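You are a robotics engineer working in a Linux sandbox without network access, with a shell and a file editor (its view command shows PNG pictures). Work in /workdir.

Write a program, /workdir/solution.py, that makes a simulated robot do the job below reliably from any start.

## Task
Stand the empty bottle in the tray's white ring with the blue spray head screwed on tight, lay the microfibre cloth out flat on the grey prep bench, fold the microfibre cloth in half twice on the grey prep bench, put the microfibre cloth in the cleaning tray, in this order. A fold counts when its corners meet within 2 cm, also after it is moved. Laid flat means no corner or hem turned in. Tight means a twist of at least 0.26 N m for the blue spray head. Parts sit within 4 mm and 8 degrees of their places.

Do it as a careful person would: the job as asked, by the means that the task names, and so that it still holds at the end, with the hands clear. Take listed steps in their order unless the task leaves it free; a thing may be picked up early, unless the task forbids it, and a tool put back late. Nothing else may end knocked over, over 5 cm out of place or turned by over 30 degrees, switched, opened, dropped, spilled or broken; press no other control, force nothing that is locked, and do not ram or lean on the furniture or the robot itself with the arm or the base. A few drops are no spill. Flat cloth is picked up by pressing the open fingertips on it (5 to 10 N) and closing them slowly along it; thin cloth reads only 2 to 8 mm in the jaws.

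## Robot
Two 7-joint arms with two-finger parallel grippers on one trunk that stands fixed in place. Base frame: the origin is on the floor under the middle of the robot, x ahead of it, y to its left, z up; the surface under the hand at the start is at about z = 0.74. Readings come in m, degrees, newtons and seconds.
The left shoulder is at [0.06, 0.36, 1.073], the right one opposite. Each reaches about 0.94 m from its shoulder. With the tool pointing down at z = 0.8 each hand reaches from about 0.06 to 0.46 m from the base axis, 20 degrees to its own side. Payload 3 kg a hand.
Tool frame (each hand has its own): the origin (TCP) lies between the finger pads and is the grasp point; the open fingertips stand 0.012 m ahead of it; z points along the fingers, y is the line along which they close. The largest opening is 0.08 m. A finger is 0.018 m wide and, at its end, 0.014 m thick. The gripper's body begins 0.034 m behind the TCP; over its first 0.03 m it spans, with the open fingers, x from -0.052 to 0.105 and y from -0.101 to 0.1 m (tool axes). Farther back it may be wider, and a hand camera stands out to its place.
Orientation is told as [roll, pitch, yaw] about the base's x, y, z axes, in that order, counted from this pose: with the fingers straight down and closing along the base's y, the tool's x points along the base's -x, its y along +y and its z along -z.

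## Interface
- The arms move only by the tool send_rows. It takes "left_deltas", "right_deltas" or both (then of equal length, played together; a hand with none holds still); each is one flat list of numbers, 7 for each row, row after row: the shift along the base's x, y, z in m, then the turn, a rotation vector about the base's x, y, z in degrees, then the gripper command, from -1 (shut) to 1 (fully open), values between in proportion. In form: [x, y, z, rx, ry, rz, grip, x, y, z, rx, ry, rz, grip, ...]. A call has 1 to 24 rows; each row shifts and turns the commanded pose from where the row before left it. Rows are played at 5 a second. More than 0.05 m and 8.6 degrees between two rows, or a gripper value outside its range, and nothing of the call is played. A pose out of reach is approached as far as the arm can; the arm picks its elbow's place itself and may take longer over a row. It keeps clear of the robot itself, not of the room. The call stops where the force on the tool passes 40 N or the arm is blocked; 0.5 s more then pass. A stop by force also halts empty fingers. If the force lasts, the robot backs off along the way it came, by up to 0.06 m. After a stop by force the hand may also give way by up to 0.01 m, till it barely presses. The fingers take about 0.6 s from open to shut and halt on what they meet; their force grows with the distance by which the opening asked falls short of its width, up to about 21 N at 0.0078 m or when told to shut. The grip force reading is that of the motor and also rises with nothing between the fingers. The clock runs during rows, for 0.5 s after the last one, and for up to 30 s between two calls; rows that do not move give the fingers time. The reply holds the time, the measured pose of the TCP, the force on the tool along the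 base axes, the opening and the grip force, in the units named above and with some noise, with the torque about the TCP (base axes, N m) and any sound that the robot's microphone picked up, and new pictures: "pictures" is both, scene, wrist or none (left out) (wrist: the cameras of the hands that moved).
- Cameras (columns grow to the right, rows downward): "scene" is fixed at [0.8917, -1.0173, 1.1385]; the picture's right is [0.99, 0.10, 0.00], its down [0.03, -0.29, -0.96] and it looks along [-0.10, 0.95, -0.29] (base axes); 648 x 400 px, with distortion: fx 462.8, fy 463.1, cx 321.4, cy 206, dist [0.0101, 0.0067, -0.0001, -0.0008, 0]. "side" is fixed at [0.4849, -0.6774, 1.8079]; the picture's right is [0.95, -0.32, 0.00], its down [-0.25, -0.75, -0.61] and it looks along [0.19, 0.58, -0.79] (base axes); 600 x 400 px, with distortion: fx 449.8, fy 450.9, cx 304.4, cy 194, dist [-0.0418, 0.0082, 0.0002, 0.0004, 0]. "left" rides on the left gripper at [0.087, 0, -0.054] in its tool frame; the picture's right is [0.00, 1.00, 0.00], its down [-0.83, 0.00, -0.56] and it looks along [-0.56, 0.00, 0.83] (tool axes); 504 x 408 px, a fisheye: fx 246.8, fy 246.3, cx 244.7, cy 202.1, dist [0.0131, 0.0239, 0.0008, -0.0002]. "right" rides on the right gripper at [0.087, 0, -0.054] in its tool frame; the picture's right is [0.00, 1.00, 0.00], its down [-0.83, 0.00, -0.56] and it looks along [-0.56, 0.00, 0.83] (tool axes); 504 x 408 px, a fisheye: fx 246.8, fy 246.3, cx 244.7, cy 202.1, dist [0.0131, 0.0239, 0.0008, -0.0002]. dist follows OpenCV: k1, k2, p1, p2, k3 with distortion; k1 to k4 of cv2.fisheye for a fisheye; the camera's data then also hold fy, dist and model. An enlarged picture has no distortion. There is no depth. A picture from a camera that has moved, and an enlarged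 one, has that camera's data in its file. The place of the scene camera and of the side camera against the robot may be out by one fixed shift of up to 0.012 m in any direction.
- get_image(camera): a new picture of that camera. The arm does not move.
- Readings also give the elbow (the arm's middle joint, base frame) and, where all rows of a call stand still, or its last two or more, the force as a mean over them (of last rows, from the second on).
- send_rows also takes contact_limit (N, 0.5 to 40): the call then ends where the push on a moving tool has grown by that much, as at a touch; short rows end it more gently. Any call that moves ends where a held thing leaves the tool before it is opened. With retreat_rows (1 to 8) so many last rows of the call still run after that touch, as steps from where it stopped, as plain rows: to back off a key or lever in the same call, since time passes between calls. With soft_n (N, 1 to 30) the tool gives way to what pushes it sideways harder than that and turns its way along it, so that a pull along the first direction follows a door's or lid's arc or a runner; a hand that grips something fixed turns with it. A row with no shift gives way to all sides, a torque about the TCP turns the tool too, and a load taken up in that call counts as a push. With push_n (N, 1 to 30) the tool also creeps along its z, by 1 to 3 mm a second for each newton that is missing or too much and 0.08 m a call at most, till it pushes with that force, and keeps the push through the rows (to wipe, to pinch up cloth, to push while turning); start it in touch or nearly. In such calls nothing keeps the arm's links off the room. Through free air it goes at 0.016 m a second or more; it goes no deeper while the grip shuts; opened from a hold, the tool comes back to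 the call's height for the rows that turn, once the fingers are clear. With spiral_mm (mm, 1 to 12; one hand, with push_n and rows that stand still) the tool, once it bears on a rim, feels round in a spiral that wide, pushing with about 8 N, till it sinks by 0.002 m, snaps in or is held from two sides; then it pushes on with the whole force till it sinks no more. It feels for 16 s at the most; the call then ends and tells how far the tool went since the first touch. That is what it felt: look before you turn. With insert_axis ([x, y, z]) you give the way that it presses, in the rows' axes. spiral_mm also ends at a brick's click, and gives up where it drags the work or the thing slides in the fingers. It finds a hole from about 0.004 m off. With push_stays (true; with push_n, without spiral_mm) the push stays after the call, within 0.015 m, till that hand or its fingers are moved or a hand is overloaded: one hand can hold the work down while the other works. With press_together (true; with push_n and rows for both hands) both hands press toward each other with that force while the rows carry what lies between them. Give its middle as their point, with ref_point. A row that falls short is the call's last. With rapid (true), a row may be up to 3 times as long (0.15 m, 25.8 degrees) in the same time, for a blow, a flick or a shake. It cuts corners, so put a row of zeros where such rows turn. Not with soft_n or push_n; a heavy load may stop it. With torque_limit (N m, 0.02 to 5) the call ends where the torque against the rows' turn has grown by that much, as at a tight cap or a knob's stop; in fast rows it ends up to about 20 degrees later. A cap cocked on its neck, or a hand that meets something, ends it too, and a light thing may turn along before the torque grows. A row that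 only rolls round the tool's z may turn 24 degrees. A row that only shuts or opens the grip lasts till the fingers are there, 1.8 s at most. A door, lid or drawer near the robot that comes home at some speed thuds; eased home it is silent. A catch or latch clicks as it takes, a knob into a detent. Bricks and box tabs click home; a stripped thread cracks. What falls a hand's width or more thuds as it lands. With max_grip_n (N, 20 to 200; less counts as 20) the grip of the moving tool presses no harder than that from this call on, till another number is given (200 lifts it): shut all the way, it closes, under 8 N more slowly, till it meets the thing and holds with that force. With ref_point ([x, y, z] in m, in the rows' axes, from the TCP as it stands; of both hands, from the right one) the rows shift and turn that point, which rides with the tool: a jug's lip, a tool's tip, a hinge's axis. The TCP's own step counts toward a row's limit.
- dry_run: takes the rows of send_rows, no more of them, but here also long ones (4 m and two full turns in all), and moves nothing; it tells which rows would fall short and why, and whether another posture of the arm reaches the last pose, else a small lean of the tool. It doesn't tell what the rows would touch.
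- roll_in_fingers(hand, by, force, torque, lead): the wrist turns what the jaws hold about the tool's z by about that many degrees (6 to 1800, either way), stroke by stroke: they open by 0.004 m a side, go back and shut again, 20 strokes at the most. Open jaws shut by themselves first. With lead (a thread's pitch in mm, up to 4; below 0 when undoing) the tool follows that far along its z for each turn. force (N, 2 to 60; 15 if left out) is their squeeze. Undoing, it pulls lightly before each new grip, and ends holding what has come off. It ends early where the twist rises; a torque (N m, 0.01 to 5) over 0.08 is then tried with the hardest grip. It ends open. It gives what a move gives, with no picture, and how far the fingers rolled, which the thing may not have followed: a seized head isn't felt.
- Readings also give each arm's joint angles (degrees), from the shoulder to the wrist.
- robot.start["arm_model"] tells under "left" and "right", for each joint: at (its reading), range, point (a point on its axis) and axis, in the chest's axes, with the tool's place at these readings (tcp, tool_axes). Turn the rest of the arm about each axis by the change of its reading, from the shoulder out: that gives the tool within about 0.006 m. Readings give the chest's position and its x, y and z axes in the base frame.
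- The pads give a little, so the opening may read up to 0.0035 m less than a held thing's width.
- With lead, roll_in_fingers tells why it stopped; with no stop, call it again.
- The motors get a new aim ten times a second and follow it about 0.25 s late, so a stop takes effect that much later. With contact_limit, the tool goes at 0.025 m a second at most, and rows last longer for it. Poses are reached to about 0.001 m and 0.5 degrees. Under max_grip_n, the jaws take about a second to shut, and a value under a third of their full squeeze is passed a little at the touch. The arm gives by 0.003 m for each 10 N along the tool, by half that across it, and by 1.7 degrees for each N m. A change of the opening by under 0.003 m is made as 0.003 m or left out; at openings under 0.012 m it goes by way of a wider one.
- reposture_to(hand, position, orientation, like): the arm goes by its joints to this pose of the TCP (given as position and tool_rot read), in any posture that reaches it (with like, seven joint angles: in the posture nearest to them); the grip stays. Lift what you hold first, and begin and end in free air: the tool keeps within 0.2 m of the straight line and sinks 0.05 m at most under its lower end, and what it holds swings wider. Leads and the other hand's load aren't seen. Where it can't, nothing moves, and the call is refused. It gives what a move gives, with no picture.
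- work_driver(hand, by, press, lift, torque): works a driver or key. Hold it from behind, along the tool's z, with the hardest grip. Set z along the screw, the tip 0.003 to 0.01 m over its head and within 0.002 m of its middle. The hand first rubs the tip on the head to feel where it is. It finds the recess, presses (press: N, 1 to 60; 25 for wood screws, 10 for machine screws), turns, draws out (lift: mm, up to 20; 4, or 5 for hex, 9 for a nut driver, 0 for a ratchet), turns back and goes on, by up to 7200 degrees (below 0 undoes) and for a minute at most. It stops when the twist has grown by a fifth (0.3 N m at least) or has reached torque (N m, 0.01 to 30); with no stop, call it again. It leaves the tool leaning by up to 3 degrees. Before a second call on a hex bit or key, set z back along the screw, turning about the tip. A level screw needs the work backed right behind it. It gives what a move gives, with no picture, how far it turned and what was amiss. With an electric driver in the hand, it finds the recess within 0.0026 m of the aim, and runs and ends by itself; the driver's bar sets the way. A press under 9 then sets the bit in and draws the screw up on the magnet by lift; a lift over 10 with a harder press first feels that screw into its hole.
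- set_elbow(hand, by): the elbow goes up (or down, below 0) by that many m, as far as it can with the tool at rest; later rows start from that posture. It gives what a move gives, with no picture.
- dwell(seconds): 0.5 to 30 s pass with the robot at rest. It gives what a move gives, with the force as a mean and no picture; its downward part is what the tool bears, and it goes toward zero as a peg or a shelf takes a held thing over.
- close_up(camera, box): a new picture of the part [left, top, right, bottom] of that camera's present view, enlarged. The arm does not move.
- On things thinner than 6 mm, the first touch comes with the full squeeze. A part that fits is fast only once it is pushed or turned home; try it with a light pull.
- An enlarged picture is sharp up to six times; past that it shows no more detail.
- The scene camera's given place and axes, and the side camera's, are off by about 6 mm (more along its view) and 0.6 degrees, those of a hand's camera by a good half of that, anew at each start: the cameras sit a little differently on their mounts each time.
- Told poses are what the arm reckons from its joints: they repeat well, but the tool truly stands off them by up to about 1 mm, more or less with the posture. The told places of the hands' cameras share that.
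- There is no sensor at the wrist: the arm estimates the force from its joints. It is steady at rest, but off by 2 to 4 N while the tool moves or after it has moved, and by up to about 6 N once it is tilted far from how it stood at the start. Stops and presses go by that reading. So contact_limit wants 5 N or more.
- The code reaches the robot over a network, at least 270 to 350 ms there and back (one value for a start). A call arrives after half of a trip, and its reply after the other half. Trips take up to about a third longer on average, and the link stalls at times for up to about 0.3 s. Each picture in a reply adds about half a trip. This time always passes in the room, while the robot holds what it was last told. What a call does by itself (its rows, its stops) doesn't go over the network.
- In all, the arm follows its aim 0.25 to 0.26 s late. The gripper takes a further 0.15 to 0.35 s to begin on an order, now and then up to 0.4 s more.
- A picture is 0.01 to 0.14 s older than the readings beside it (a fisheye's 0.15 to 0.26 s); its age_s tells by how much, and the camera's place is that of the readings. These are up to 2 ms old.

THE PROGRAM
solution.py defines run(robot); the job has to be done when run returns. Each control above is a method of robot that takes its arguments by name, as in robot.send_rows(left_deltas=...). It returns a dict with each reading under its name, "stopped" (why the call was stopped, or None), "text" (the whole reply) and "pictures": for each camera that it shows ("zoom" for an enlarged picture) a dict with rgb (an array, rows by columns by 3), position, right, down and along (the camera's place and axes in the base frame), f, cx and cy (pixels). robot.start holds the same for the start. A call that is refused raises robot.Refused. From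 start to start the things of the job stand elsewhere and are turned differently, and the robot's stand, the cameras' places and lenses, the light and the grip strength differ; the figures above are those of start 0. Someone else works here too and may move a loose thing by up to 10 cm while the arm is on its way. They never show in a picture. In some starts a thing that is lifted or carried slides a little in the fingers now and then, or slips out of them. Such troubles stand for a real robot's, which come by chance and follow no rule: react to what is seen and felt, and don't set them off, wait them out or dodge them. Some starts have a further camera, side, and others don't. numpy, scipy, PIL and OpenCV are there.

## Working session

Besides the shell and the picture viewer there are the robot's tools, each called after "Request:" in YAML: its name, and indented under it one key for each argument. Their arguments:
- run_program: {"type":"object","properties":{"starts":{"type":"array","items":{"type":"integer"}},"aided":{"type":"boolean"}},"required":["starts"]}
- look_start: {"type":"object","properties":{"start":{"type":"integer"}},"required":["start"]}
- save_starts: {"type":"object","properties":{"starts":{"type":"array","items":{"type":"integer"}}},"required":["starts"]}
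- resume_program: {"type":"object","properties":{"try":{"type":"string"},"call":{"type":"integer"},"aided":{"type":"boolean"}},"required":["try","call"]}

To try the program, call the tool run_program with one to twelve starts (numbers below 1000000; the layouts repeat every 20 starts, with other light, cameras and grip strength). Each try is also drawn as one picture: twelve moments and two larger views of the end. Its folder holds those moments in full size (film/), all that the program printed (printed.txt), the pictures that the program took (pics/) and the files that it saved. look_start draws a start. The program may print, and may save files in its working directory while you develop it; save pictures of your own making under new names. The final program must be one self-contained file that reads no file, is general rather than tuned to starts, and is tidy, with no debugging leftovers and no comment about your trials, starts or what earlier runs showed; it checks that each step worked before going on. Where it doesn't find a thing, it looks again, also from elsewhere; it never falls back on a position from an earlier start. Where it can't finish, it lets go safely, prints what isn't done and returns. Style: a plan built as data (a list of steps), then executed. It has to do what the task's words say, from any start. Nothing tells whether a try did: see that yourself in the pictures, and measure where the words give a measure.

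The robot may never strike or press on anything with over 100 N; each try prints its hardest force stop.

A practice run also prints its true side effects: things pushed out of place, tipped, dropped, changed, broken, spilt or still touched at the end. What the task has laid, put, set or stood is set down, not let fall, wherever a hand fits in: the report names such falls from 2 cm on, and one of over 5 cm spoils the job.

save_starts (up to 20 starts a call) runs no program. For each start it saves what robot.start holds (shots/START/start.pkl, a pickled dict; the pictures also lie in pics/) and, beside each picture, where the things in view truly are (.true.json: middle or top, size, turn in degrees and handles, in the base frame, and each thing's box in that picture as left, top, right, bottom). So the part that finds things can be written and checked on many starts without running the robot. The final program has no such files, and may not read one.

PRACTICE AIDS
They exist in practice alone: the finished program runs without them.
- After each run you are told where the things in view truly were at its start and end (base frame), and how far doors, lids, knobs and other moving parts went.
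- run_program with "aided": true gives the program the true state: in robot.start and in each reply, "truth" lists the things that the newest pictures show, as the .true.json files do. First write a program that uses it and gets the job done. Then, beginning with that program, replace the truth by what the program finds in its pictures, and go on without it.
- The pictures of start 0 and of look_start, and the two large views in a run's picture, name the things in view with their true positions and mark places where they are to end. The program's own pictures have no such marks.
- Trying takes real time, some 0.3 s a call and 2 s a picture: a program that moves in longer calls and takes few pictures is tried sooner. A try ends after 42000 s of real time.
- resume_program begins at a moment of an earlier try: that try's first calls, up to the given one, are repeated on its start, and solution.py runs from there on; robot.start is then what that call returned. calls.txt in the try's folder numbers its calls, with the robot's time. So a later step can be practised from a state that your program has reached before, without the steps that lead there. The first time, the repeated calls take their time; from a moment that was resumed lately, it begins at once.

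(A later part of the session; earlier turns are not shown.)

Request:
run_program:
  starts: [201,202,203,204,205,206,207,208,209,210,211,212]
  aided: true

```text
start 201: the program ran to its end; ended at 757 s after 323 calls; force stops 3, the hardest at 50 N; side effects: none; picture: runs/050_start201/film.png
truly, at the start (base frame, m): empty spray bottle middle [0.632, -0.006, 0.822], turned -94.0 degrees; blue spray head middle [0.667, -0.089, 0.844], turned -60.0 degrees; microfibre cloth middle [0.479, -0.193, 0.761], its own corners [[0.436, -0.087, 0.747], [0.457, -0.23, 0.742], [0.437, -0.179, 0.804], [0.558, -0.093, 0.742]], 30% lying open; grey prep bench top [0.715, 0.15, 0.74], turned -90.0 degrees; kit tray top [0.493, 0.46, 0.744], turned -90.0 degrees; new spray trigger middle [0.657, -0.073, 0.902], turned to -0.0 degrees (shut 0.0, open 22.0); steel stand middle [0.67, -0.095, 0.816], turned -60.0 degrees; cleaning tray middle [0.525, 0.46, 0.753], turned -90.0 degrees
truly, at the end (base frame, m): empty spray bottle middle [0.632, 0.499, 0.826], turned 53.0 degrees; blue spray head middle [0.626, 0.499, 0.86], turned 0.0 degrees; microfibre cloth middle [0.507, 0.496, 0.753], its own corners [[0.577, 0.424, 0.751], [0.583, 0.433, 0.746], [0.578, 0.44, 0.771], [0.583, 0.424, 0.753]], 27% lying open; grey prep bench top [0.715, 0.15, 0.74], turned -90.0 degrees; kit tray top [0.492, 0.46, 0.744], turned -90.0 degrees; new spray trigger middle [0.607, 0.499, 0.918], turned to -0.0 degrees (shut 0.0, open 22.0); cleaning tray middle [0.524, 0.46, 0.753], turned -90.0 degrees
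truly, parts that move: new spray trigger turns from 0 (shut) to 22 (open) degrees: -0 at the start, -0 to -0 on the way, -0 at the end
flat t331 open 1.0
fold1 [14 13] 26.0
fold_again t395 xy 19 3d 24
stow_cloth t441 xy 14 3d 17
flat t652 open 1.0
fold1 [11 11] 19.0
fold_again t711 xy 23 3d 36
stow_cloth t753 xy 16 3d 26
Done.

start 202: the program ran to its end; ended at 821 s after 355 calls; force stops 0; side effects: none; picture: runs/050_start202/film.png
truly, at the start (base frame, m): empty spray bottle middle [0.721, 0.084, 0.822], turned -57.0 degrees; blue spray head middle [0.739, -0.025, 0.844], turned -77.0 degrees; microfibre cloth middle [0.529, -0.143, 0.761], its own corners [[0.486, -0.037, 0.747], [0.507, -0.18, 0.742], [0.487, -0.129, 0.804], [0.608, -0.043, 0.742]], 30% lying open; grey prep bench top [0.765, 0.2, 0.74], turned -90.0 degrees; kit tray top [0.543, 0.51, 0.744], turned -90.0 degrees; new spray trigger middle [0.734, -0.007, 0.902], turned to -0.0 degrees (shut 0.0, open 22.0)
truly, at the end (base frame, m): empty spray bottle middle [0.682, 0.55, 0.826], turned -70.0 degrees; blue spray head middle [0.688, 0.55, 0.86], turned 180.0 degrees; microfibre cloth middle [0.55, 0.537, 0.753], its own corners [[0.615, 0.466, 0.749], [0.626, 0.468, 0.746], [0.626, 0.477, 0.758], [0.626, 0.465, 0.751]], 26% lying open; grey prep bench top [0.765, 0.2, 0.74], turned -90.0 degrees; kit tray top [0.543, 0.51, 0.744], turned -90.0 degrees; cleaning tray middle [0.575, 0.51, 0.753], turned -90.0 degrees; new spray trigger middle [0.707, 0.55, 0.918], turned to -0.0 degrees (shut 0.0, open 22.0)
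truly, parts that move: new spray trigger turns from 0 (shut) to 22 (open) degrees: -0 at the start, -0 to -0 on the way, -0 at the end
flat t290 open 0.98
Could not fold the cloth in half: corners of the cloth lie 18 mm apart
flat t485 open 1.0
Could not fold the cloth in half: corners of the cloth lie 25 mm apart
flat t708 open 1.0
fold1 [13  7] 13.0
fold_again t773 xy 13 3d 17
stow_cloth t813 xy 15 3d 17
time cap

start 203: the program ran to its end; ended at 711 s after 334 calls; force stops 0; side effects: none; picture: runs/050_start203/film.png
truly, at the start (base frame, m): empty spray bottle middle [0.663, 0.08, 0.822], turned -126.0 degrees; blue spray head middle [0.656, -0.028, 0.844], turned -110.0 degrees; microfibre cloth middle [0.479, -0.143, 0.761], its own corners [[0.436, -0.037, 0.747], [0.457, -0.18, 0.742], [0.437, -0.129, 0.804], [0.558, -0.043, 0.742]], 30% lying open; grey prep bench top [0.715, 0.2, 0.74], turned -90.0 degrees; kit tray top [0.493, 0.51, 0.744], turned -90.0 degrees; new spray trigger middle [0.662, -0.01, 0.902], turned to -0.0 degrees (shut 0.0, open 22.0); steel stand middle [0.654, -0.033, 0.816], turned -110.0 degrees; cleaning tray middle [0.525, 0.51, 0.753], turned -90.0 degrees
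truly, at the end (base frame, m): empty spray bottle middle [0.632, 0.551, 0.826], turned -106.0 degrees; blue spray head middle [0.638, 0.551, 0.86], turned 180.0 degrees; microfibre cloth middle [0.531, 0.234, 0.742], its own corners [[0.705, 0.115, 0.745], [0.376, 0.098, 0.742], [0.356, 0.354, 0.745], [0.692, 0.366, 0.744]], 100% lying open; grey prep bench top [0.715, 0.2, 0.74], turned -90.0 degrees; kit tray top [0.493, 0.51, 0.744], turned -90.0 degrees; steel stand middle [0.654, -0.033, 0.816], turned -110.0 degrees; new spray trigger middle [0.657, 0.55, 0.918], turned to -0.0 degrees (shut 0.0, open 22.0)
truly, parts that move: new spray trigger turns from 0 (shut) to 22 (open) degrees: -0 at the start, -0 to -0 on the way, -0 at the end
flat t327 open 1.0
fold1 [15  9] 19.0
Could not fold the cloth in half again: corners of the cloth lie 25 mm apart
flat t613 open 1.0
Could not fold the cloth in half: the cloth lies where a hand cannot take it
flat t625 open 1.0
Could not fold the cloth in half: the cloth lies where a hand cannot take it
flat t636 open 1.0
Could not fold the cloth in half: the cloth lies where a hand cannot take it
flat t647 open 1.0
Could not fold the cloth in half: the cloth lies where a hand cannot take it
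flat t658 open 1.0
Could not fold the cloth in half: the cloth lies where a hand cannot take it
flat t669 open 1.0
Could not fold the cloth in half: the cloth lies where a hand cannot take it
flat t680 open 1.0
Could not fold the cloth in half: the cloth lies where a hand cannot take it
flat t691 open 1.0
Could not fold the cloth in half: the cloth lies where a hand cannot take it
flat t701 open 1.0
Could not fold the cloth in half: the cloth lies where a hand cannot take it
Not done: fold the cloth in half; fold the cloth in half again; put the cloth in the tray; lay the cloth out flat; fold the cloth in half; fold the cloth in half again; put the cloth in the tray; take the hands clear

start 204: the program ran to its end; ended at 826 s after 355 calls; force stops 0; side effects: none; picture: runs/050_start204/film.png
truly, at the start (base frame, m): empty spray bottle middle [0.633, 0.015, 0.822], turned -91.0 degrees; blue spray head middle [0.632, -0.105, 0.844], turned -104.0 degrees; microfibre cloth middle [0.429, -0.193, 0.761], its own corners [[0.386, -0.087, 0.747], [0.407, -0.23, 0.742], [0.387, -0.179, 0.804], [0.508, -0.093, 0.742]], 30% lying open; grey prep bench top [0.665, 0.15, 0.74], turned -90.0 degrees; kit tray top [0.443, 0.46, 0.744], turned -90.0 degrees; new spray trigger middle [0.637, -0.086, 0.902], turned to -0.0 degrees (shut 0.0, open 22.0); steel stand middle [0.631, -0.11, 0.816], turned -104.0 degrees; cleaning tray middle [0.475, 0.46, 0.753], turned -90.0 degrees
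truly, at the end (base frame, m): empty spray bottle middle [0.583, 0.501, 0.826], turned -79.0 degrees; blue spray head middle [0.589, 0.501, 0.86], turned -180.0 degrees; microfibre cloth middle [0.454, 0.484, 0.753], its own corners [[0.532, 0.416, 0.755], [0.529, 0.426, 0.76], [0.533, 0.427, 0.748], [0.53, 0.418, 0.751]], 26% lying open; grey prep bench top [0.665, 0.15, 0.74], turned -90.0 degrees; kit tray top [0.443, 0.46, 0.744], turned -90.0 degrees; new spray trigger middle [0.608, 0.501, 0.918], turned to -0.0 degrees (shut 0.0, open 22.0); cleaning tray middle [0.475, 0.46, 0.753], turned -90.0 degrees; steel stand middle [0.631, -0.11, 0.816], turned -104.0 degrees
truly, parts that move: new spray trigger turns from 0 (shut) to 22 (open) degrees: -0 at the start, -0 to -0 on the way, -0 at the end
flat t296 open 1.0
Could not fold the cloth in half: corners of the cloth lie 21 mm apart
flat t603 open 1.0
fold1 [ 8 17] 21.0
fold_again t669 xy 16 3d 17
stow_cloth t712 xy 11 3d 13
time cap

start 205: the program ran to its end; ended at 189 s after 119 calls; force stops 0; side effects: none; picture: runs/050_start205/film.png
truly, at the start (base frame, m): empty spray bottle middle [0.541, 0.063, 0.822], turned -113.0 degrees; blue spray head middle [0.586, -0.081, 0.844], turned -94.0 degrees; microfibre cloth middle [0.379, -0.143, 0.761], its own corners [[0.336, -0.037, 0.747], [0.357, -0.18, 0.742], [0.337, -0.129, 0.804], [0.458, -0.043, 0.742]], 30% lying open; grey prep bench top [0.615, 0.2, 0.74], turned -90.0 degrees; kit tray top [0.393, 0.51, 0.744], turned -90.0 degrees; new spray trigger middle [0.587, -0.062, 0.902], turned to -0.0 degrees (shut 0.0, open 22.0); steel stand middle [0.585, -0.087, 0.816], turned -94.0 degrees
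truly, at the end (base frame, m): empty spray bottle middle [0.453, 0.102, 0.763], turned -123.0 degrees; blue spray head middle [0.597, 0.225, 0.761], turned -69.0 degrees; microfibre cloth middle [0.379, -0.143, 0.761], its own corners [[0.336, -0.037, 0.747], [0.357, -0.18, 0.742], [0.337, -0.129, 0.804], [0.458, -0.043, 0.742]], 30% lying open; grey prep bench top [0.615, 0.2, 0.74], turned -90.0 degrees; kit tray top [0.393, 0.51, 0.744], turned -90.0 degrees; new spray trigger middle [0.616, 0.174, 0.789], turned to -0.0 degrees (shut 0.0, open 22.0); steel stand middle [0.585, -0.087, 0.816], turned -94.0 degrees; cleaning tray middle [0.425, 0.51, 0.753], turned -90.0 degrees
truly, parts that move: new spray trigger turns from 0 (shut) to 22 (open) degrees: -0 at the start, -0 to -0 on the way, -0 at the end
Could not set the spray head on the bottle: stopped in row 10 (right hand): the held thing left the tool; the commanded pose is now the measured one
Could not find the bottle and the spray head: stopped in row 4 (right hand): the held thing left the tool; the commanded pose is now the measured one
Could not find the bottle and the spray head: stopped in row 5 (right hand): the held thing left the tool; the commanded pose is now the measured one
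Could not find the bottle and the spray head: the spray head does not lie on its side
Could not find the bottle and the spray head: the spray head does not lie on its side
Not done: find the bottle and the spray head; hold the bottle; set the spray head on the bottle; screw the spray head tight; find the bottle again; stand the bottle in the ring; lay the cloth out flat; fold the cloth in half; fold the cloth in half again; put the cloth in the tray; lay the cloth out flat; fold the cloth in half; fold the cloth in half again; put the cloth in the tray; take the hands clear

start 206: the program ran to its end; ended at 824 s after 330 calls; force stops 1, the hardest at 40 N; side effects: kit cloth is still touched; picture: runs/050_start206/film.png
truly, at the start (base frame, m): empty spray bottle middle [0.538, -0.001, 0.822], turned -89.0 degrees; blue spray head middle [0.59, -0.098, 0.844], turned -120.0 degrees; microfibre cloth middle [0.379, -0.193, 0.761], its own corners [[0.336, -0.087, 0.747], [0.357, -0.23, 0.742], [0.337, -0.179, 0.804], [0.458, -0.093, 0.742]], 30% lying open; grey prep bench top [0.615, 0.15, 0.74], turned -90.0 degrees; kit tray top [0.393, 0.46, 0.744], turned -90.0 degrees; new spray trigger middle [0.6, -0.081, 0.902], turned to -0.0 degrees (shut 0.0, open 22.0); steel stand middle [0.587, -0.103, 0.816], turned -120.0 degrees; cleaning tray middle [0.425, 0.46, 0.753], turned -90.0 degrees
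truly, at the end (base frame, m): empty spray bottle middle [0.534, 0.5, 0.826], turned -58.0 degrees; blue spray head middle [0.54, 0.5, 0.86], turned -180.0 degrees; microfibre cloth middle [0.6, 0.072, 0.929], its own corners [[0.647, 0.261, 0.996], [0.594, 0.005, 0.82], [0.581, -0.097, 0.975], [0.651, 0.127, 0.794]], 22% lying open; grey prep bench top [0.615, 0.15, 0.74], turned -90.0 degrees; kit tray top [0.393, 0.46, 0.744], turned -90.0 degrees; steel stand middle [0.587, -0.103, 0.816], turned -120.0 degrees; new spray trigger middle [0.559, 0.5, 0.918], turned to -0.0 degrees (shut 0.0, open 22.0); cleaning tray middle [0.425, 0.46, 0.753], turned -90.0 degrees
truly, parts that move: new spray trigger turns from 0 (shut) to 22 (open) degrees: -0 at the start, -0 to -0 on the way, -0 at the end
Could not lay the cloth out flat: a pose is out of reach
Could not lay the cloth out flat: the cloth is not where it was
flat t513 open 1.0
fold1 [ 8 16] 16.0
fold_again t576 xy 15 3d 17
stow_cloth t621 xy 13 3d 15
time cap

start 207: the program ran to its end; ended at 822 s after 319 calls; force stops 0; side effects: none; picture: runs/050_start207/film.png
truly, at the start (base frame, m): empty spray bottle middle [0.643, 0.117, 0.822], turned -70.0 degrees; blue spray head middle [0.67, 0.006, 0.844], turned -58.0 degrees; microfibre cloth middle [0.479, -0.093, 0.761], its own corners [[0.436, 0.013, 0.747], [0.457, -0.13, 0.742], [0.437, -0.079, 0.804], [0.558, 0.007, 0.742]], 30% lying open; grey prep bench top [0.715, 0.25, 0.74], turned -90.0 degrees; kit tray top [0.493, 0.56, 0.744], turned -90.0 degrees; new spray trigger middle [0.66, 0.022, 0.902], turned to -0.0 degrees (shut 0.0, open 22.0); steel stand middle [0.673, 0.001, 0.816], turned -58.0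 degrees
truly, at the end (base frame, m): empty spray bottle middle [0.635, 0.6, 0.826], turned 73.0 degrees; blue spray head middle [0.629, 0.6, 0.86], turned 0.0 degrees; microfibre cloth middle [0.547, 0.272, 0.742], its own corners [[0.396, 0.128, 0.745], [0.723, 0.165, 0.742], [0.702, 0.41, 0.742], [0.371, 0.382, 0.745]], 99% lying open; grey prep bench top [0.715, 0.25, 0.74], turned -90.0 degrees; kit tray top [0.493, 0.56, 0.744], turned -90.0 degrees; steel stand middle [0.673, 0.001, 0.816], turned -58.0 degrees; cleaning tray middle [0.525, 0.56, 0.753], turned -90.0 degrees
truly, parts that move: new spray trigger turns from 0 (shut) to 22 (open) degrees: -0 at the start, -0 to -0 on the way, -0 at the end
flat t438 open 1.0
fold1 [11  6] 14.0
fold_again t510 xy 14 3d 19
stow_cloth t557 xy 14 3d 19
flat t821 open 0.99
time cap

start 208: the program ran to its end; ended at 821 s after 332 calls; force stops 0; side effects: none; picture: runs/050_start208/film.png
truly, at the start (base frame, m): empty spray bottle middle [0.532, -0.016, 0.822], turned -99.0 degrees; blue spray head middle [0.542, -0.103, 0.844], turned -84.0 degrees; microfibre cloth middle [0.379, -0.193, 0.761], its own corners [[0.336, -0.087, 0.747], [0.357, -0.23, 0.742], [0.337, -0.179, 0.804], [0.458, -0.093, 0.742]], 30% lying open; grey prep bench top [0.615, 0.15, 0.74], turned -90.0 degrees; kit tray top [0.393, 0.46, 0.744], turned -90.0 degrees; new spray trigger middle [0.54, -0.084, 0.902], turned to -0.0 degrees (shut 0.0, open 22.0); steel stand middle [0.543, -0.109, 0.816], turned -84.0 degrees
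truly, at the end (base frame, m): empty spray bottle middle [0.532, 0.501, 0.826], turned -103.0 degrees; blue spray head middle [0.538, 0.501, 0.86], turned -180.0 degrees; microfibre cloth middle [0.541, 0.171, 0.744], its own corners [[0.714, 0.082, 0.746], [0.382, 0.043, 0.75], [0.384, 0.172, 0.746], [0.701, 0.255, 0.763]], 79% lying open; grey prep bench top [0.615, 0.15, 0.74], turned -90.0 degrees; kit tray top [0.393, 0.46, 0.744], turned -90.0 degrees; steel stand middle [0.543, -0.109, 0.816], turned -84.0 degrees; new spray trigger middle [0.558, 0.501, 0.918], turned to -0.0 degrees (shut 0.0, open 22.0)
truly, parts that move: new spray trigger turns from 0 (shut) to 22 (open) degrees: -0 at the start, -0 to -0 on the way, -0 at the end
Could not lay the cloth out flat: the cloth lies where a hand cannot take it
flat t433 open 1.0
Could not fold the cloth in half: corners of the cloth lie 20 mm apart
Could not lay the cloth out flat: the cloth lies where a hand cannot take it
time cap

start 209: the program ran to its end; ended at 823 s after 344 calls; force stops 1, the hardest at 40 N; side effects: kit cloth is still touched; picture: runs/050_start209/film.png
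truly, at the start (base frame, m): empty spray bottle middle [0.56, -0.019, 0.822], turned -94.0 degrees; blue spray head middle [0.52, -0.12, 0.844], turned -72.0 degrees; microfibre cloth middle [0.379, -0.243, 0.761], its own corners [[0.336, -0.137, 0.747], [0.357, -0.28, 0.742], [0.337, -0.229, 0.804], [0.458, -0.143, 0.742]], 30% lying open; grey prep bench top [0.615, 0.1, 0.74], turned -90.0 degrees; kit tray top [0.393, 0.41, 0.744], turned -90.0 degrees; new spray trigger middle [0.514, -0.102, 0.902], turned to -0.0 degrees (shut 0.0, open 22.0); steel stand middle [0.522, -0.126, 0.816], turned -72.0 degrees
truly, at the end (base frame, m): empty spray bottle middle [0.532, 0.45, 0.826], turned 68.0 degrees; blue spray head middle [0.526, 0.45, 0.86], turned 0.0 degrees; microfibre cloth middle [0.377, -0.303, 0.751], its own corners [[0.368, -0.245, 0.742], [0.32, -0.211, 0.747], [0.371, -0.189, 0.744], [0.452, -0.207, 0.742]], 34% lying open; grey prep bench top [0.615, 0.1, 0.74], turned -90.0 degrees; kit tray top [0.393, 0.41, 0.744], turned -90.0 degrees; steel stand middle [0.522, -0.126, 0.816], turned -72.0 degrees; cleaning tray middle [0.425, 0.41, 0.753], turned -90.0 degrees; rim block box middle [0.635, -0.24, 0.5], turned -90.0 degrees
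truly, parts that move: new spray trigger turns from 0 (shut) to 22 (open) degrees: -0 at the start, -0 to -0 on the way, -0 at the end
Could not lay the cloth out flat: the cloth lies where a hand cannot take it
flat t391 open 0.99
Could not fold the cloth in half: corners of the cloth lie 19 mm apart
flat t659 open 0.99
fold1 [10 16] 16.0
fold_again t727 xy 15 3d 16
stow_cloth t771 xy 17 3d 18
time cap

start 210: the program ran to its end; ended at 824 s after 329 calls; force stops 2, the hardest at 44 N; side effects: kit cloth is still touched; picture: runs/050_start210/film.png
truly, at the start (base frame, m): empty spray bottle middle [0.639, -0.02, 0.822], turned -97.0 degrees; blue spray head middle [0.578, -0.148, 0.844], turned -74.0 degrees; microfibre cloth middle [0.429, -0.243, 0.761], its own corners [[0.386, -0.137, 0.747], [0.407, -0.28, 0.742], [0.387, -0.229, 0.804], [0.508, -0.143, 0.742]], 30% lying open; grey prep bench top [0.665, 0.1, 0.74], turned -90.0 degrees; kit tray top [0.443, 0.41, 0.744], turned -90.0 degrees; new spray trigger middle [0.573, -0.129, 0.902], turned to -0.0 degrees (shut 0.0, open 22.0); steel stand middle [0.58, -0.153, 0.816], turned -74.0 degrees
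truly, at the end (base frame, m): empty spray bottle middle [0.584, 0.449, 0.826], turned 67.0 degrees; blue spray head middle [0.578, 0.449, 0.86], turned 0.0 degrees; microfibre cloth middle [0.374, -0.224, 0.739], its own corners [[0.238, -0.192, 0.65], [0.39, -0.412, 0.773], [0.575, -0.256, 0.752], [0.348, -0.014, 0.749]], 93% lying open; grey prep bench top [0.665, 0.1, 0.74], turned -90.0 degrees; kit tray top [0.443, 0.41, 0.744], turned -90.0 degrees; steel stand middle [0.58, -0.153, 0.816], turned -74.0 degrees
truly, parts that move: new spray trigger turns from 0 (shut) to 22 (open) degrees: -0 at the start, -0 to -0 on the way, -0 at the end
flat t293 open 1.0
Could not fold the cloth in half: corners of the cloth lie 28 mm apart
flat t540 open 1.0
Could not fold the cloth in half: corners of the cloth lie 24 mm apart
time cap

start 211: the program ran to its end; ended at 821 s after 338 calls; force stops 0; side effects: kit cloth is still touched; picture: runs/050_start211/film.png
truly, at the start (base frame, m): empty spray bottle middle [0.552, -0.03, 0.822], turned -101.0 degrees; blue spray head middle [0.577, -0.16, 0.844], turned -87.0 degrees; microfibre cloth middle [0.379, -0.243, 0.761], its own corners [[0.336, -0.137, 0.747], [0.357, -0.28, 0.742], [0.337, -0.229, 0.804], [0.458, -0.143, 0.742]], 30% lying open; grey prep bench top [0.615, 0.1, 0.74], turned -90.0 degrees; kit tray top [0.393, 0.41, 0.744], turned -90.0 degrees; new spray trigger middle [0.576, -0.141, 0.902], turned to -0.0 degrees (shut 0.0, open 22.0); steel stand middle [0.577, -0.166, 0.816], turned -87.0 degrees
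truly, at the end (base frame, m): empty spray bottle middle [0.532, 0.45, 0.826], turned -104.0 degrees; blue spray head middle [0.538, 0.45, 0.86], turned -180.0 degrees; microfibre cloth middle [0.37, 0.155, 0.975], its own corners [[0.385, 0.154, 1.189], [0.402, 0.248, 0.896], [0.367, 0.08, 0.78], [0.407, 0.265, 0.962]], 16% lying open; grey prep bench top [0.615, 0.1, 0.74], turned -90.0 degrees; kit tray top [0.393, 0.41, 0.744], turned -90.0 degrees; new spray trigger middle [0.558, 0.45, 0.918], turned to -0.0 degrees (shut 0.0, open 22.0); cleaning tray middle [0.425, 0.41, 0.753], turned -90.0 degrees
truly, parts that move: new spray trigger turns from 0 (shut) to 22 (open) degrees: -0 at the start, -0 to -0 on the way, -0 at the end
flat t292 open 1.0
Could not fold the cloth in half: corners of the cloth lie 19 mm apart
flat t581 open 1.0
Could not fold the cloth in half: corners of the cloth lie 20 mm apart
time cap

start 212: the program ran to its end; ended at 821 s after 362 calls; force stops 0; side effects: none; picture: runs/050_start212/film.png
truly, at the start (base frame, m): empty spray bottle middle [0.569, 0.061, 0.822], turned -91.0 degrees; blue spray head middle [0.586, -0.066, 0.844], turned -111.0 degrees; microfibre cloth middle [0.379, -0.143, 0.761], its own corners [[0.336, -0.037, 0.747], [0.357, -0.18, 0.742], [0.337, -0.129, 0.804], [0.458, -0.043, 0.742]], 30% lying open; grey prep bench top [0.615, 0.2, 0.74], turned -90.0 degrees; kit tray top [0.393, 0.51, 0.744], turned -90.0 degrees; new spray trigger middle [0.593, -0.048, 0.902], turned to -0.0 degrees (shut 0.0, open 22.0); steel stand middle [0.584, -0.072, 0.816], turned -111.0 degrees
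truly, at the end (base frame, m): empty spray bottle middle [0.533, 0.55, 0.826], turned -67.0 degrees; blue spray head middle [0.538, 0.55, 0.86], turned -180.0 degrees; microfibre cloth middle [0.395, 0.087, 0.747], its own corners [[0.512, -0.043, 0.742], [0.474, 0.286, 0.75], [0.325, 0.107, 0.747], [0.26, -0.065, 0.745]], 66% lying open; grey prep bench top [0.615, 0.2, 0.74], turned -90.0 degrees; kit tray top [0.393, 0.51, 0.744], turned -90.0 degrees; new spray trigger middle [0.558, 0.55, 0.918], turned to -0.0 degrees (shut 0.0, open 22.0); cleaning tray middle [0.425, 0.51, 0.753], turned -90.0 degrees; steel stand middle [0.584, -0.072, 0.816], turned -111.0 degrees
truly, parts that move: new spray trigger turns from 0 (shut) to 22 (open) degrees: -0 at the start, -0 to -0 on the way, -0 at the end
Could not set the spray head on the bottle: stopped in row 6 (right hand): the held thing left the tool; the commanded pose is now the measured one
flat t408 open 1.0
fold1 [16 16] 19.0
fold_again t466 xy 15 3d 16
stow_cloth t516 xy 14 3d 15
Could not lay the cloth out flat: the cloth lies where a hand cannot take it
time cap
```

```bash
cd /workdir && grep -H '^##' runs/050_start*/log.txt | sed 's/runs.050_start//; s/.log.txt:##//'
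```

```text
201 flat t331 1.0 ()
201 f1 t363 (-3 -14 13 2) (6 -12 24 2) top24 d171 b270 a0 est 2 14
201 f2 t395 z2 (-2 -14 5) (2 -16 8) (-13 -4 22) xy 19 3d 24 top41 d172 b141 a2 est 18
201 slid t412 z2 (-2 -14 5) (1 -16 8) (-13 -4 20) xy 18 3d 22 top35 d172 b142 a-3 est
201 tray t441 z6 (-1 -10 9) (1 -12 12) (-5 2 22) xy 14 3d 17 top36 d183 b148 a-6 est 15
201 flat t652 1.0 ()
201 f1 t685 (-5 -10 7 2) (4 -10 24 8) top24 d169 b270 a-2 est 12 12
201 f2 t711 z2 (-4 -10 8) (4 -10 9) (-13 6 36) xy 23 3d 36 top38 d171 b139 a0 est 16
201 slid t728 z2 (-6 -10 7) (3 -10 9) (-12 4 33) xy 21 3d 33 top35 d171 b140 a-3 est
201 tray t753 z6 (-5 -9 11) (1 -9 13) (-6 7 31) xy 16 3d 26 top36 d181 b146 a-5 est 15
202 flat t290 0.98 ()
202 f1 FAILED t322 (-9 -13 8 8) (9 -15 17 10) top22 d170 b269 a-0 est 16 18
202 flat t485 1.0 ()
202 f1 FAILED t519 (-9 -24 12 14) (7 -14 16 6) top22 d170 b275 a1 est 25 17
202 flat t708 1.0 ()
202 f1 t741 (-12 -5 5 2) (3 -6 10 3) top18 d168 b267 a0 est 12 8
202 f2 t773 z2 (-12 -5 5) (-1 -5 8) (-7 6 17) xy 13 3d 17 top37 d170 b138 a0 est 11
202 slid t789 z2 (-11 -4 5) (-1 -5 8) (-6 6 16) xy 12 3d 16 top35 d171 b138 a-2 est
202 tray t813 z6 (-11 -3 9) (0 -3 11) (-1 9 18) xy 15 3d 17 top36 d181 b142 a-8 est 11
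203 flat t327 1.0 ()
203 f1 t366 (-8 -13 14 2) (2 -9 21 5) top22 d169 b272 a-1 est 15 10
203 f2 FAILED t392 z2 (-7 -11 7) (1 -7 8) (-16 9 36) xy 24 3d 38 top41 d172 b138 a5 est 25
203 flat t613 1.0 ()
203 f1 FAILED t613 (-329 0 2 5) (-336 5 5 4) top8 d335 b258 a3 est
203 flat t625 1.0 ()
203 f1 FAILED t625 (-329 2 2 5) (-336 7 5 4) top8 d334 b258 a3 est
203 flat t636 1.0 ()
203 f1 FAILED t636 (-329 1 2 5) (-336 6 5 4) top8 d335 b258 a3 est
203 flat t647 1.0 ()
203 f1 FAILED t647 (-329 1 2 5) (-336 6 5 4) top8 d334 b258 a3 est
203 flat t658 1.0 ()
203 f1 FAILED t658 (-329 1 2 5) (-336 6 5 4) top8 d334 b258 a3 est
203 flat t669 1.0 ()
203 f1 FAILED t669 (-329 1 2 5) (-336 6 5 4) top8 d334 b258 a3 est
203 flat t680 1.0 ()
203 f1 FAILED t680 (-329 1 2 5) (-336 6 5 4) top8 d334 b258 a3 est
203 flat t691 1.0 ()
203 f1 FAILED t691 (-329 2 2 5) (-336 8 5 4) top8 d334 b258 a3 est
203 flat t701 1.0 ()
203 f1 FAILED t701 (-329 0 2 5) (-336 6 5 4) top8 d334 b258 a3 est
204 flat t296 1.0 ()
204 f1 FAILED t329 (-14 -14 9 5) (14 -16 16 8) top24 d171 b269 a-1 est 19 21
204 flat t603 1.0 ()
204 f1 t639 (-8 -15 20 8) (1 -8 18 6) top23 d167 b269 a1 est 17 7
204 f2 t669 z3 (-4 -14 7) (0 -16 11) (-5 -8 16) xy 16 3d 17 top37 d169 b138 a4 est 8
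204 slid t687 z3 (-3 -13 7) (0 -15 11) (-5 -7 16) xy 15 3d 17 top34 d171 b137 a-2 est
204 tray t712 z8 (-3 -9 11) (-1 -11 15) (-4 -1 20) xy 11 3d 13 top38 d181 b144 a-1 est 11
206 flat t513 1.0 ()
206 f1 t545 (-11 -11 15 14) (-1 -8 6 3) top19 d169 b268 a0 est 16 4
206 f2 t576 z4 (-11 -10 8) (-7 -14 12) (-7 -3 17) xy 15 3d 17 top34 d174 b139 a2 est 16
206 slid t595 z3 (-12 -9 8) (-6 -13 11) (-7 -2 15) xy 14 3d 16 top32 d175 b140 a-3 est
206 tray t621 z7 (-11 -8 12) (-7 -11 15) (-6 0 18) xy 13 3d 15 top36 d180 b145 a-4 est 14
207 flat t438 1.0 ()
207 f1 t477 (-8 -9 10 2) (1 -6 13 2) top19 d167 b266 a4 est 11 7
207 f2 t510 z2 (-7 -8 7) (-2 -11 9) (-5 3 21) xy 14 3d 19 top36 d170 b141 a2 est 14
207 slid t527 z2 (-8 -8 7) (-2 -12 9) (-5 2 20) xy 14 3d 18 top34 d170 b141 a-3 est
207 tray t557 z6 (-7 -6 11) (-3 -7 13) (-2 7 24) xy 14 3d 19 top34 d180 b144 a-2 est 13
207 flat t821 0.99 ()
208 flat t433 1.0 ()
208 f1 FAILED t465 (-14 -14 15 8) (12 -14 20 11) top21 d172 b273 a-2 est 20 19
209 flat t391 0.99 ()
209 f1 FAILED t428 (-12 -6 10 11) (-19 -5 13 2) top24 d171 b268 a-2 est 13 19
209 flat t659 0.99 ()
209 f1 t701 (-12 -10 11 10) (-3 -10 14 2) top21 d171 b269 a1 est 18 11
209 f2 t727 z6 (-13 -9 7) (-9 -13 10) (-8 2 16) xy 15 3d 16 top55 d175 b139 a2 est 16
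209 slid t745 z6 (-15 -9 7) (-10 -12 9) (-8 3 16) xy 17 3d 17 top45 d176 b139 a-2 est
209 tray t771 z10 (-15 -7 10) (-11 -12 13) (-3 4 19) xy 17 3d 18 top47 d182 b144 a-5 est 17
210 flat t293 1.0 ()
210 f1 FAILED t342 (-11 -15 4 3) (17 -21 14 3) top18 d173 b275 a-11 est 19 28
210 flat t540 1.0 ()
210 f1 FAILED t576 (-21 -13 12 6) (-1 -8 14 4) top19 d173 b269 a2 est 24 7
211 flat t292 1.0 ()
211 f1 FAILED t324 (-10 -9 7 6) (14 -13 12 2) top20 d172 b267 a-1 est 14 19
211 flat t581 1.0 ()
211 f1 FAILED t613 (-15 -9 18 2) (2 -11 19 11) top22 d168 b269 a2 est 20 7
212 flat t408 1.0 ()
212 f1 t441 (-10 -12 15 5) (8 -14 14 6) top24 d171 b271 a-2 est 17 16
212 f2 t466 z2 (-9 -12 3) (0 -10 12) (-8 -4 16) xy 15 3d 16 top45 d170 b141 a0 est 11
212 slid t486 z2 (-9 -12 4) (1 -10 11) (-8 -3 16) xy 14 3d 16 top42 d171 b142 a-3 est
212 tray t516 z6 (-9 -11 8) (0 -10 14) (-3 0 17) xy 14 3d 15 top43 d180 b147 a-5 est 11
```

```bash
cd /workdir && for s in 203 206 208 209 212; do echo "--- $s"; grep -B4 '^!!' runs/050_start$s/log.txt | cut -c1-260 | head -60; done
```

```text
--- 203
389 PIC 069_see_cloth left
   > see_cloth d172 b138 s0.27 gaps(6 6 4 5) corners (535 224) (543 97) (697 240) (709 109)
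392 travel_alone/go L(700 46 969) y-90 w80.1 R(430 -361 1076) y30 w80.1 (703 101 7) (709 113 2) (692 121 36) (711 106 8) 0.27 top41
392 PIC 070_check_fold left
!! Trouble('corners of the cloth lie 25 mm apart')
--
613 PIC 087_see_cloth left
   > see_cloth d335 b258 s0.99 gaps(3 11 7 7) corners (356 355) (378 104) (688 368) (701 123)
## flat t613 1.0 ()
== fold the cloth in half
!! Trouble('the cloth lies where a hand cannot take it')
--
626 PIC 088_see_cloth left
   > see_cloth d334 b258 s0.98 gaps(2 9 9 6) corners (356 354) (378 104) (687 367) (701 123)
## flat t625 1.0 ()
== fold the cloth in half
!! Trouble('the cloth lies where a hand cannot take it')
--
636 PIC 089_see_cloth left
   > see_cloth d335 b258 s0.98 gaps(3 10 8 6) corners (356 354) (378 103) (687 367) (701 123)
## flat t636 1.0 ()
== fold the cloth in half
!! Trouble('the cloth lies where a hand cannot take it')
--
647 PIC 090_see_cloth left
   > see_cloth d334 b258 s0.98 gaps(3 10 8 6) corners (357 354) (378 104) (687 367) (701 123)
## flat t647 1.0 ()
== fold the cloth in half
!! Trouble('the cloth lies where a hand cannot take it')
--
658 PIC 091_see_cloth left
   > see_cloth d334 b258 s0.98 gaps(3 10 8 6) corners (356 354) (378 104) (687 367) (701 123)
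## flat t658 1.0 ()
== fold the cloth in half
!! Trouble('the cloth lies where a hand cannot take it')
--
669 PIC 092_see_cloth left
   > see_cloth d334 b258 s0.98 gaps(3 10 9 6) corners (356 354) (378 103) (687 367) (701 123)
## flat t669 1.0 ()
== fold the cloth in half
!! Trouble('the cloth lies where a hand cannot take it')
--
680 PIC 093_see_cloth left
   > see_cloth d334 b258 s0.98 gaps(3 10 8 6) corners (356 354) (379 104) (687 367) (701 123)
## flat t680 1.0 ()
== fold the cloth in half
!! Trouble('the cloth lies where a hand cannot take it')
--
691 PIC 094_see_cloth left
   > see_cloth d334 b258 s0.98 gaps(3 10 9 6) corners (356 355) (378 104) (687 367) (701 124)
## flat t691 1.0 ()
== fold the cloth in half
!! Trouble('the cloth lies where a hand cannot take it')
--
702 PIC 095_see_cloth left
   > see_cloth d334 b258 s0.98 gaps(3 10 7 6) corners (357 354) (378 104) (688 367) (701 123)
## flat t701 1.0 ()
== fold the cloth in half
!! Trouble('the cloth lies where a hand cannot take it')
--- 206
255 travel_alone/go L(440 284 791) y-49 w2.9 R(547 131 870) y81 w79.5 (327 -68 20) (559 153 2) (420 291 36) (563 17 5) 0.55 top45
255 PIC 051_pinch_cloth right
   > corner_in (558 153)
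258 pinch_cloth/close_on_cloth L(440 284 791) y-49 w2.9 R(546 143 850) y81 w43.5 (327 -68 20) (559 153 2) (420 291 36) (563 17 5) 0.55 top45 right hand out of reach, approached as far as the arm can: row 2 (row 2: the arm would meet the other arm; short by 0.0
!! Trouble('a pose is out of reach')
--
379 pinch_cloth/close_on_cloth L(429 563 1077) y-29 w80.0 R(334 -87 755) y153 w3.2 (528 85 3) (335 -88 4) (556 -29 8) (443 277 12) 0.6 top21
382 open_out/take_short_hem L(429 563 1077) y-29 w80.0 R(334 -93 792) y21 w3.2 (513 49 4) (333 -88 43) (519 -76 8) (452 247 13) 0.55 top54
388 travel_alone/go L(551 -7 867) y-108 w80.0 R(334 -92 792) y21 w3.2 (513 49 4) (333 -88 43) (519 -76 8) (452 247 13) 0.55 top54
388 PIC 060_pinch_cloth left
!! Trouble('the cloth is not where it was')
--- 208
276 open_out/take_short_hem L(431 564 1077) y-29 w80.1 R(289 -101 792) y20 w2.4 (288 -105 60) (470 92 2) (417 258 17) (492 -64 7) 0.6 top60
283 travel_alone/go L(510 -15 868) y-113 w80.1 R(288 -102 792) y19 w2.4 (288 -105 59) (470 92 2) (417 258 17) (492 -64 6) 0.6 top59
283 PIC 052_pinch_cloth left
   > corner_in (491 -63)
!! Trouble('the cloth lies where a hand cannot take it')
--
462 travel_alone/go L(680 -30 971) y-89 w79.8 R(430 -361 1078) y30 w79.5 (699 280 20) (687 294 11) (696 39 8) (682 25 15) 0.51 top21
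462 PIC 069_check_fold left
466 travel_alone/go L(692 220 972) y-89 w79.8 R(430 -361 1078) y30 w79.5 (699 280 20) (687 294 11) (696 39 8) (682 25 15) 0.51 top21
466 PIC 071_check_fold left
!! Trouble('corners of the cloth lie 20 mm apart')
--
706 open_out/take_short_hem L(430 563 1077) y-29 w80.1 R(286 -75 792) y20 w2.4 (485 -64 4) (428 259 3) (488 57 4) (273 -82 57) 0.55 top57
712 travel_alone/go L(513 -11 867) y-114 w80.1 R(286 -75 792) y19 w2.4 (485 -64 4) (428 259 3) (488 57 4) (273 -82 57) 0.56 top57
712 PIC 089_pinch_cloth left
   > corner_in (485 -60)
!! Trouble('the cloth lies where a hand cannot take it')
--- 209
271 open_out/take_short_hem L(430 512 1078) y-29 w79.6 R(255 -106 794) y20 w2.3 (258 -106 57) (438 68 3) (417 240 12) (458 -91 3) 0.63 top57
277 travel_alone/go L(482 -37 868) y-120 w79.6 R(255 -106 794) y19 w2.3 (258 -106 57) (438 68 3) (417 240 12) (458 -91 3) 0.63 top57
277 PIC 052_pinch_cloth left
   > corner_in (457 -88)
!! Trouble('the cloth lies where a hand cannot take it')
--
424 travel_alone/go L(663 -53 972) y-90 w80.0 R(430 -361 1079) y29 w79.6 (698 257 2) (679 253 13) (676 0 10) (688 6 11) 0.52 top24 stops so far: 1, the hardest at 40 N
424 PIC 066_check_fold left
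428 travel_alone/go L(686 186 971) y-90 w80.0 R(430 -361 1079) y30 w79.6 (698 257 2) (679 253 13) (676 0 10) (688 6 11) 0.52 top24 stops so far: 1, the hardest at 40 N
428 PIC 068_check_fold left
!! Trouble('corners of the cloth lie 19 mm apart')
--- 212
   > see_head [584.1 -71.7 920.4] [ 0.   0.  68.2]
70 set_head_on_neck/take_head L(570 62 816) y89 w43.2 R(583 -72 920) y68 w50.0 T0.25/0.12 b(570 61 822) y-90 t0 h(586 -66 844) y-111 t0
71 take_head/grip L(570 62 816) y88 w43.2 R(583 -72 920) y68 w18.7 T0.24/0.13 b(570 61 822) y-90 t0 h(586 -66 844) y-111 t0
73 set_head_on_neck L(569 62 816) y88 w43.2 R(583 -72 1030) y68 w0.0 T0.24/0.11 b(570 61 822) y-90 t0 h(586 -65 844) y-112 t0 stopped in row 6 (right hand): the held thing left the tool; the commanded pose is now the measured one
!! Trouble('stopped in row 6 (right hand): the held thing left the tool; the commanded pose is now the measured one')
--
794 open_out/take_short_hem L(430 614 1077) y-29 w79.5 R(321 -47 791) y23 w2.2 (511 -39 2) (473 293 11) (328 111 6) (322 -49 58) 0.61 top58
798 travel_alone/go L(547 32 866) y-114 w79.5 R(321 -46 792) y22 w2.2 (511 -39 2) (473 293 11) (328 111 6) (322 -49 59) 0.61 top59
798 PIC 127_pinch_cloth left
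   > corner_in (512 -33)
!! Trouble('the cloth lies where a hand cannot take it')
```

```bash
cd /workdir && grep -v PIC runs/050_start205/log.txt | cut -c1-280 | tail -75
```

```text
== find the bottle and the spray head
26 search/go L(421 360 1150) y0 w80.0 R(480 -100 1150) y0 w80.0 T0.09/0.03 b(541 63 822) y-113 t0 h(586 -81 844) y-94 t0
33 travel_alone/go L(431 607 1080) y-30 w80.0 R(584 -85 1040) y-27 w80.0 T0.22/-0.24 b(541 63 822) y-113 t0 h(586 -81 844) y-94 t0
39 travel_alone/go L(431 607 1080) y-30 w80.0 R(587 -86 980) y172 w80.0 T0.18/-0.08 b(541 63 822) y-113 t0 h(586 -81 844) y-94 t0
43 travel_alone/go L(431 607 1080) y-30 w80.0 R(583 -86 1000) y72 w80.0 T0.24/-0.08 b(541 63 822) y-113 t0 h(586 -81 844) y-94 t0
== hold the bottle
49 hold_bottle/go L(543 261 1001) y-30 w80.0 R(584 -86 1000) y72 w80.0 T0.26/-0.05 b(541 63 822) y-113 t0 h(586 -81 844) y-94 t0
52 hold_bottle L(543 261 930) y89 w80.0 R(584 -86 1000) y72 w80.0 T0.35/-0.13 b(541 63 822) y-113 t0 h(586 -81 844) y-94 t0
   > see_bottle [540.7  62.2 740.1]
56 hold_bottle L(542 172 815) y87 w80.0 R(584 -87 1000) y72 w80.0 T0.33/-0.07 b(541 63 822) y-113 t0 h(586 -81 844) y-94 t0
   > see_bottle [541.2  62.9 740.2]
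59 hold_bottle L(542 122 815) y87 w80.0 R(584 -87 1000) y72 w80.0 T0.28/-0.10 b(541 63 822) y-113 t0 h(586 -81 844) y-94 t0
   > see_bottle [541.4  62.5 740.1]
62 hold_bottle L(543 65 816) y87 w80.0 R(584 -86 1000) y72 w80.0 T0.39/-0.10 b(541 63 822) y-113 t0 h(586 -81 844) y-94 t0
64 hold_bottle/grip L(543 65 816) y87 w44.9 R(584 -86 1000) y72 w80.0 T0.38/-0.10 b(543 63 822) y-113 t0 h(586 -81 844) y-94 t0
== set the spray head on the bottle
66 take_head/go L(543 65 816) y87 w44.9 R(585 -87 970) y86 w80.0 T0.29/0.11 b(543 63 822) y-113 t0 h(586 -81 844) y-94 t0
   > see_head [584.7 -86.7 920.1] [ 0.  0. 86.]
70 set_head_on_neck/take_head L(543 65 816) y87 w44.9 R(584 -88 921) y86 w49.9 T0.31/0.08 b(543 63 822) y-113 t0 h(586 -81 844) y-94 t0
72 take_head/grip L(543 65 816) y87 w44.9 R(584 -88 921) y85 w18.7 T0.29/0.09 b(543 63 822) y-113 t0 h(584 -81 844) y-94 t0
74 set_head_on_neck L(543 64 816) y87 w44.9 R(564 -17 1082) y85 w0.0 T0.31/-0.06 b(543 63 822) y-113 t0 h(571 -12 800) y-96 t51 heard: thud stopped in row 10 (right hand): the held thing left the tool; the commanded pose is now the measured one
!! Trouble('stopped in row 10 (right hand): the held thing left the tool; the commanded pose is now the measured one')
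77 let_go L(543 65 816) y87 w44.9 R(564 -17 1082) y85 w50.3 T0.31/-0.04 b(543 63 822) y-113 t0 h(571 -12 800) y-96 t51
78 let_go L(543 65 816) y87 w44.9 R(564 -17 1132) y85 w50.3 T0.32/0.02 b(543 63 822) y-113 t0 h(571 -12 800) y-97 t51
80 let_go L(543 65 816) y87 w44.9 R(564 -17 1132) y85 w50.3 T0.31/0.01 b(543 63 822) y-113 t0 h(571 -12 800) y-97 t51
83 release_bottle/go L(543 65 816) y87 w44.9 R(430 -360 1080) y29 w80.0 T0.27/-0.15 b(543 63 822) y-113 t0 h(571 -12 800) y-99 t51
91 let_go/release_bottle L(543 215 1000) y-45 w80.0 R(430 -360 1080) y29 w80.0 T0.11/-0.08 b(453 102 763) y-123 t90 h(618 37 761) y179 t97
== find the bottle and the spray head
94 search/go L(419 360 1150) y0 w80.0 R(480 -100 1150) y0 w80.0 T0.17/-0.02 b(453 102 763) y-123 t90 h(618 37 761) y179 t97
100 travel_alone/go L(430 607 1080) y-30 w80.0 R(615 102 1000) y84 w80.0 T0.09/-0.08 b(453 102 763) y-123 t90 h(618 37 761) y179 t97
104 go_down/go L(429 607 1080) y-30 w80.0 R(612 57 799) y89 w24.6 T0.27/-0.02 b(453 102 763) y-123 t90 h(618 37 761) y179 t97
106 put_head_back/go_down L(430 607 1080) y-30 w80.0 R(612 57 759) y89 w24.6 T0.29/0.07 b(453 102 763) y-123 t90 h(618 37 761) y179 t97
108 put_head_back/grip L(430 607 1080) y-30 w80.0 R(612 57 759) y89 w2.7 T0.29/0.08 b(453 102 763) y-123 t90 h(618 37 760) y179 t97
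110 put_head_back/go L(430 607 1080) y-30 w80.0 R(612 57 910) y89 w0.0 T0.24/0.08 b(453 102 763) y-123 t90 h(633 4 761) y-166 t97 stopped in row 4 (right hand): the held thing left the tool; the commanded pose is now the measured one
!! Trouble('stopped in row 4 (right hand): the held thing left the tool; the commanded pose is now the measured one')
112 let_go L(430 607 1080) y-30 w80.0 R(612 57 910) y89 w0.0 T0.23/0.10 b(453 102 763) y-123 t90 h(633 4 761) y-166 t97
114 let_go L(430 607 1080) y-30 w80.0 R(612 57 910) y89 w50.3 T0.23/0.10 b(453 102 763) y-123 t90 h(633 4 761) y-166 t97
116 let_go L(429 607 1130) y-30 w80.0 R(612 57 910) y89 w50.3 T0.16/0.10 b(453 102 763) y-123 t90 h(633 4 761) y-166 t97
117 let_go L(429 607 1129) y-30 w80.0 R(612 57 960) y89 w50.3 T0.18/-0.04 b(453 102 763) y-123 t90 h(633 4 761) y-166 t97
118 let_go L(429 607 1129) y-30 w80.0 R(612 57 960) y89 w50.3 T0.18/-0.04 b(453 102 763) y-123 t90 h(633 4 761) y-166 t97
120 let_go L(429 607 1129) y-30 w80.0 R(612 57 1000) y89 w50.3 T0.18/-0.10 b(453 102 763) y-123 t90 h(633 4 761) y-166 t97
== find the bottle and the spray head
122 search/go L(419 359 1150) y0 w80.0 R(480 -100 1149) y0 w80.0 T0.11/-0.01 b(453 102 763) y-123 t90 h(633 4 761) y-166 t97
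128 travel_alone/go L(430 608 1080) y-30 w80.0 R(612 66 1000) y82 w80.0 T0.28/-0.09 b(453 102 763) y-123 t90 h(633 4 761) y-166 t97
133 go_down/go L(430 607 1080) y-30 w80.0 R(621 23 799) y104 w24.2 T0.35/-0.08 b(453 102 763) y-123 t90 h(633 4 761) y-166 t97
135 put_head_back/go_down L(430 607 1080) y-30 w80.0 R(622 23 759) y104 w24.2 T0.34/-0.08 b(453 102 763) y-123 t90 h(633 4 761) y-166 t97
137 put_head_back/grip L(430 607 1080) y-30 w80.0 R(621 23 759) y104 w2.7 T0.35/-0.11 b(453 102 763) y-123 t90 h(633 4 760) y-165 t97
138 put_head_back/go L(430 607 1080) y-30 w80.0 R(622 23 954) y104 w0.4 T0.28/0.03 b(453 102 763) y-123 t90 h(624 17 905) y93 t168 stopped in row 5 (right hand): the held thing left the tool; the commanded pose is now the measured one
!! Trouble('stopped in row 5 (right hand): the held thing left the tool; the commanded pose is now the measured one')
140 let_go L(430 607 1080) y-30 w80.0 R(622 23 954) y104 w0.4 T0.28/0.01 b(453 102 763) y-123 t90 h(624 17 905) y93 t168
143 let_go L(430 607 1080) y-30 w80.0 R(622 23 954) y104 w50.3 T0.28/0.00 b(453 102 763) y-123 t90 h(649 24 905) y93 t168
144 let_go L(430 608 1130) y-30 w80.0 R(622 23 954) y104 w50.3 T0.05/0.05 b(453 102 763) y-123 t90 h(649 24 905) y93 t168
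146 let_go L(430 607 1130) y-30 w80.0 R(622 23 1004) y104 w50.3 T0.09/-0.04 b(453 102 763) y-123 t90 h(597 225 761) y-69 t81
147 let_go L(430 607 1130) y-30 w80.0 R(622 22 1004) y104 w50.3 T0.09/-0.04 b(453 102 763) y-123 t90 h(597 225 761) y-69 t81
148 let_go L(430 607 1130) y-30 w80.0 R(622 22 1004) y104 w50.3 T0.09/-0.04 b(453 102 763) y-123 t90 h(597 225 761) y-69 t81
== find the bottle and the spray head
151 search/go L(420 360 1150) y0 w80.0 R(479 -100 1150) y0 w80.0 T0.31/-0.04 b(453 102 763) y-123 t90 h(597 225 761) y-69 t81
157 travel_alone/go L(430 608 1080) y-30 w80.0 R(623 159 1000) y87 w80.0 T0.09/0.09 b(453 102 763) y-123 t90 h(597 225 761) y-69 t81
!! Trouble('the spray head does not lie on its side')
161 let_go L(430 608 1080) y-30 w80.0 R(623 159 1000) y87 w80.0 T0.10/0.09 b(453 102 763) y-123 t90 h(597 225 761) y-69 t81
163 let_go L(430 608 1080) y-30 w80.0 R(623 159 1000) y87 w80.0 T0.11/0.08 b(453 102 763) y-123 t90 h(597 225 761) y-69 t81
164 let_go L(430 609 1129) y-30 w80.0 R(623 159 1000) y87 w80.0 T0.21/0.10 b(453 102 763) y-123 t90 h(597 225 761) y-69 t81
166 let_go L(430 609 1129) y-30 w80.0 R(622 159 1049) y87 w80.0 T0.22/-0.02 b(453 102 763) y-123 t90 h(597 225 761) y-69 t81
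167 let_go L(430 609 1129) y-30 w80.0 R(622 159 1049) y87 w80.0 T0.21/0.02 b(453 102 763) y-123 t90 h(597 225 761) y-69 t81
168 let_go L(430 609 1129) y-30 w80.0 R(622 159 1049) y87 w80.0 T0.20/0.03 b(453 102 763) y-123 t90 h(597 225 761) y-69 t81
== find the bottle and the spray head
171 search/go L(420 360 1149) y0 w80.0 R(480 -101 1150) y0 w80.0 T0.18/0.07 b(453 102 763) y-123 t90 h(597 225 761) y-69 t81
177 travel_alone/go L(430 608 1080) y-30 w80.0 R(622 160 999) y87 w80.0 T0.15/-0.03 b(453 102 763) y-123 t90 h(597 225 761) y-69 t81
!! Trouble('the spray head does not lie on its side')
182 let_go L(430 608 1080) y-29 w80.0 R(622 159 1000) y87 w80.0 T0.18/-0.04 b(453 102 763) y-123 t90 h(597 225 761) y-69 t81
183 let_go L(430 608 1080) y-30 w80.0 R(622 159 1000) y87 w80.0 T0.18/-0.04 b(453 102 763) y-123 t90 h(597 225 761) y-69 t81
185 let_go L(431 609 1129) y-29 w80.0 R(622 160 1000) y87 w80.0 T0.07/0.11 b(453 102 763) y-123 t90 h(597 225 761) y-69 t81
186 let_go L(431 609 1129) y-30 w80.0 R(622 159 1049) y87 w80.0 T0.09/-0.02 b(453 102 763) y-123 t90 h(597 225 761) y-69 t81
188 let_go L(431 609 1129) y-30 w80.0 R(622 159 1048) y87 w80.0 T0.08/-0.02 b(453 102 763) y-123 t90 h(597 225 761) y-69 t81
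189 let_go L(431 609 1129) y-30 w80.0 R(622 159 1049) y87 w80.0 T0.10/-0.02 b(453 102 763) y-123 t90 h(597 225 761) y-69 t81
```

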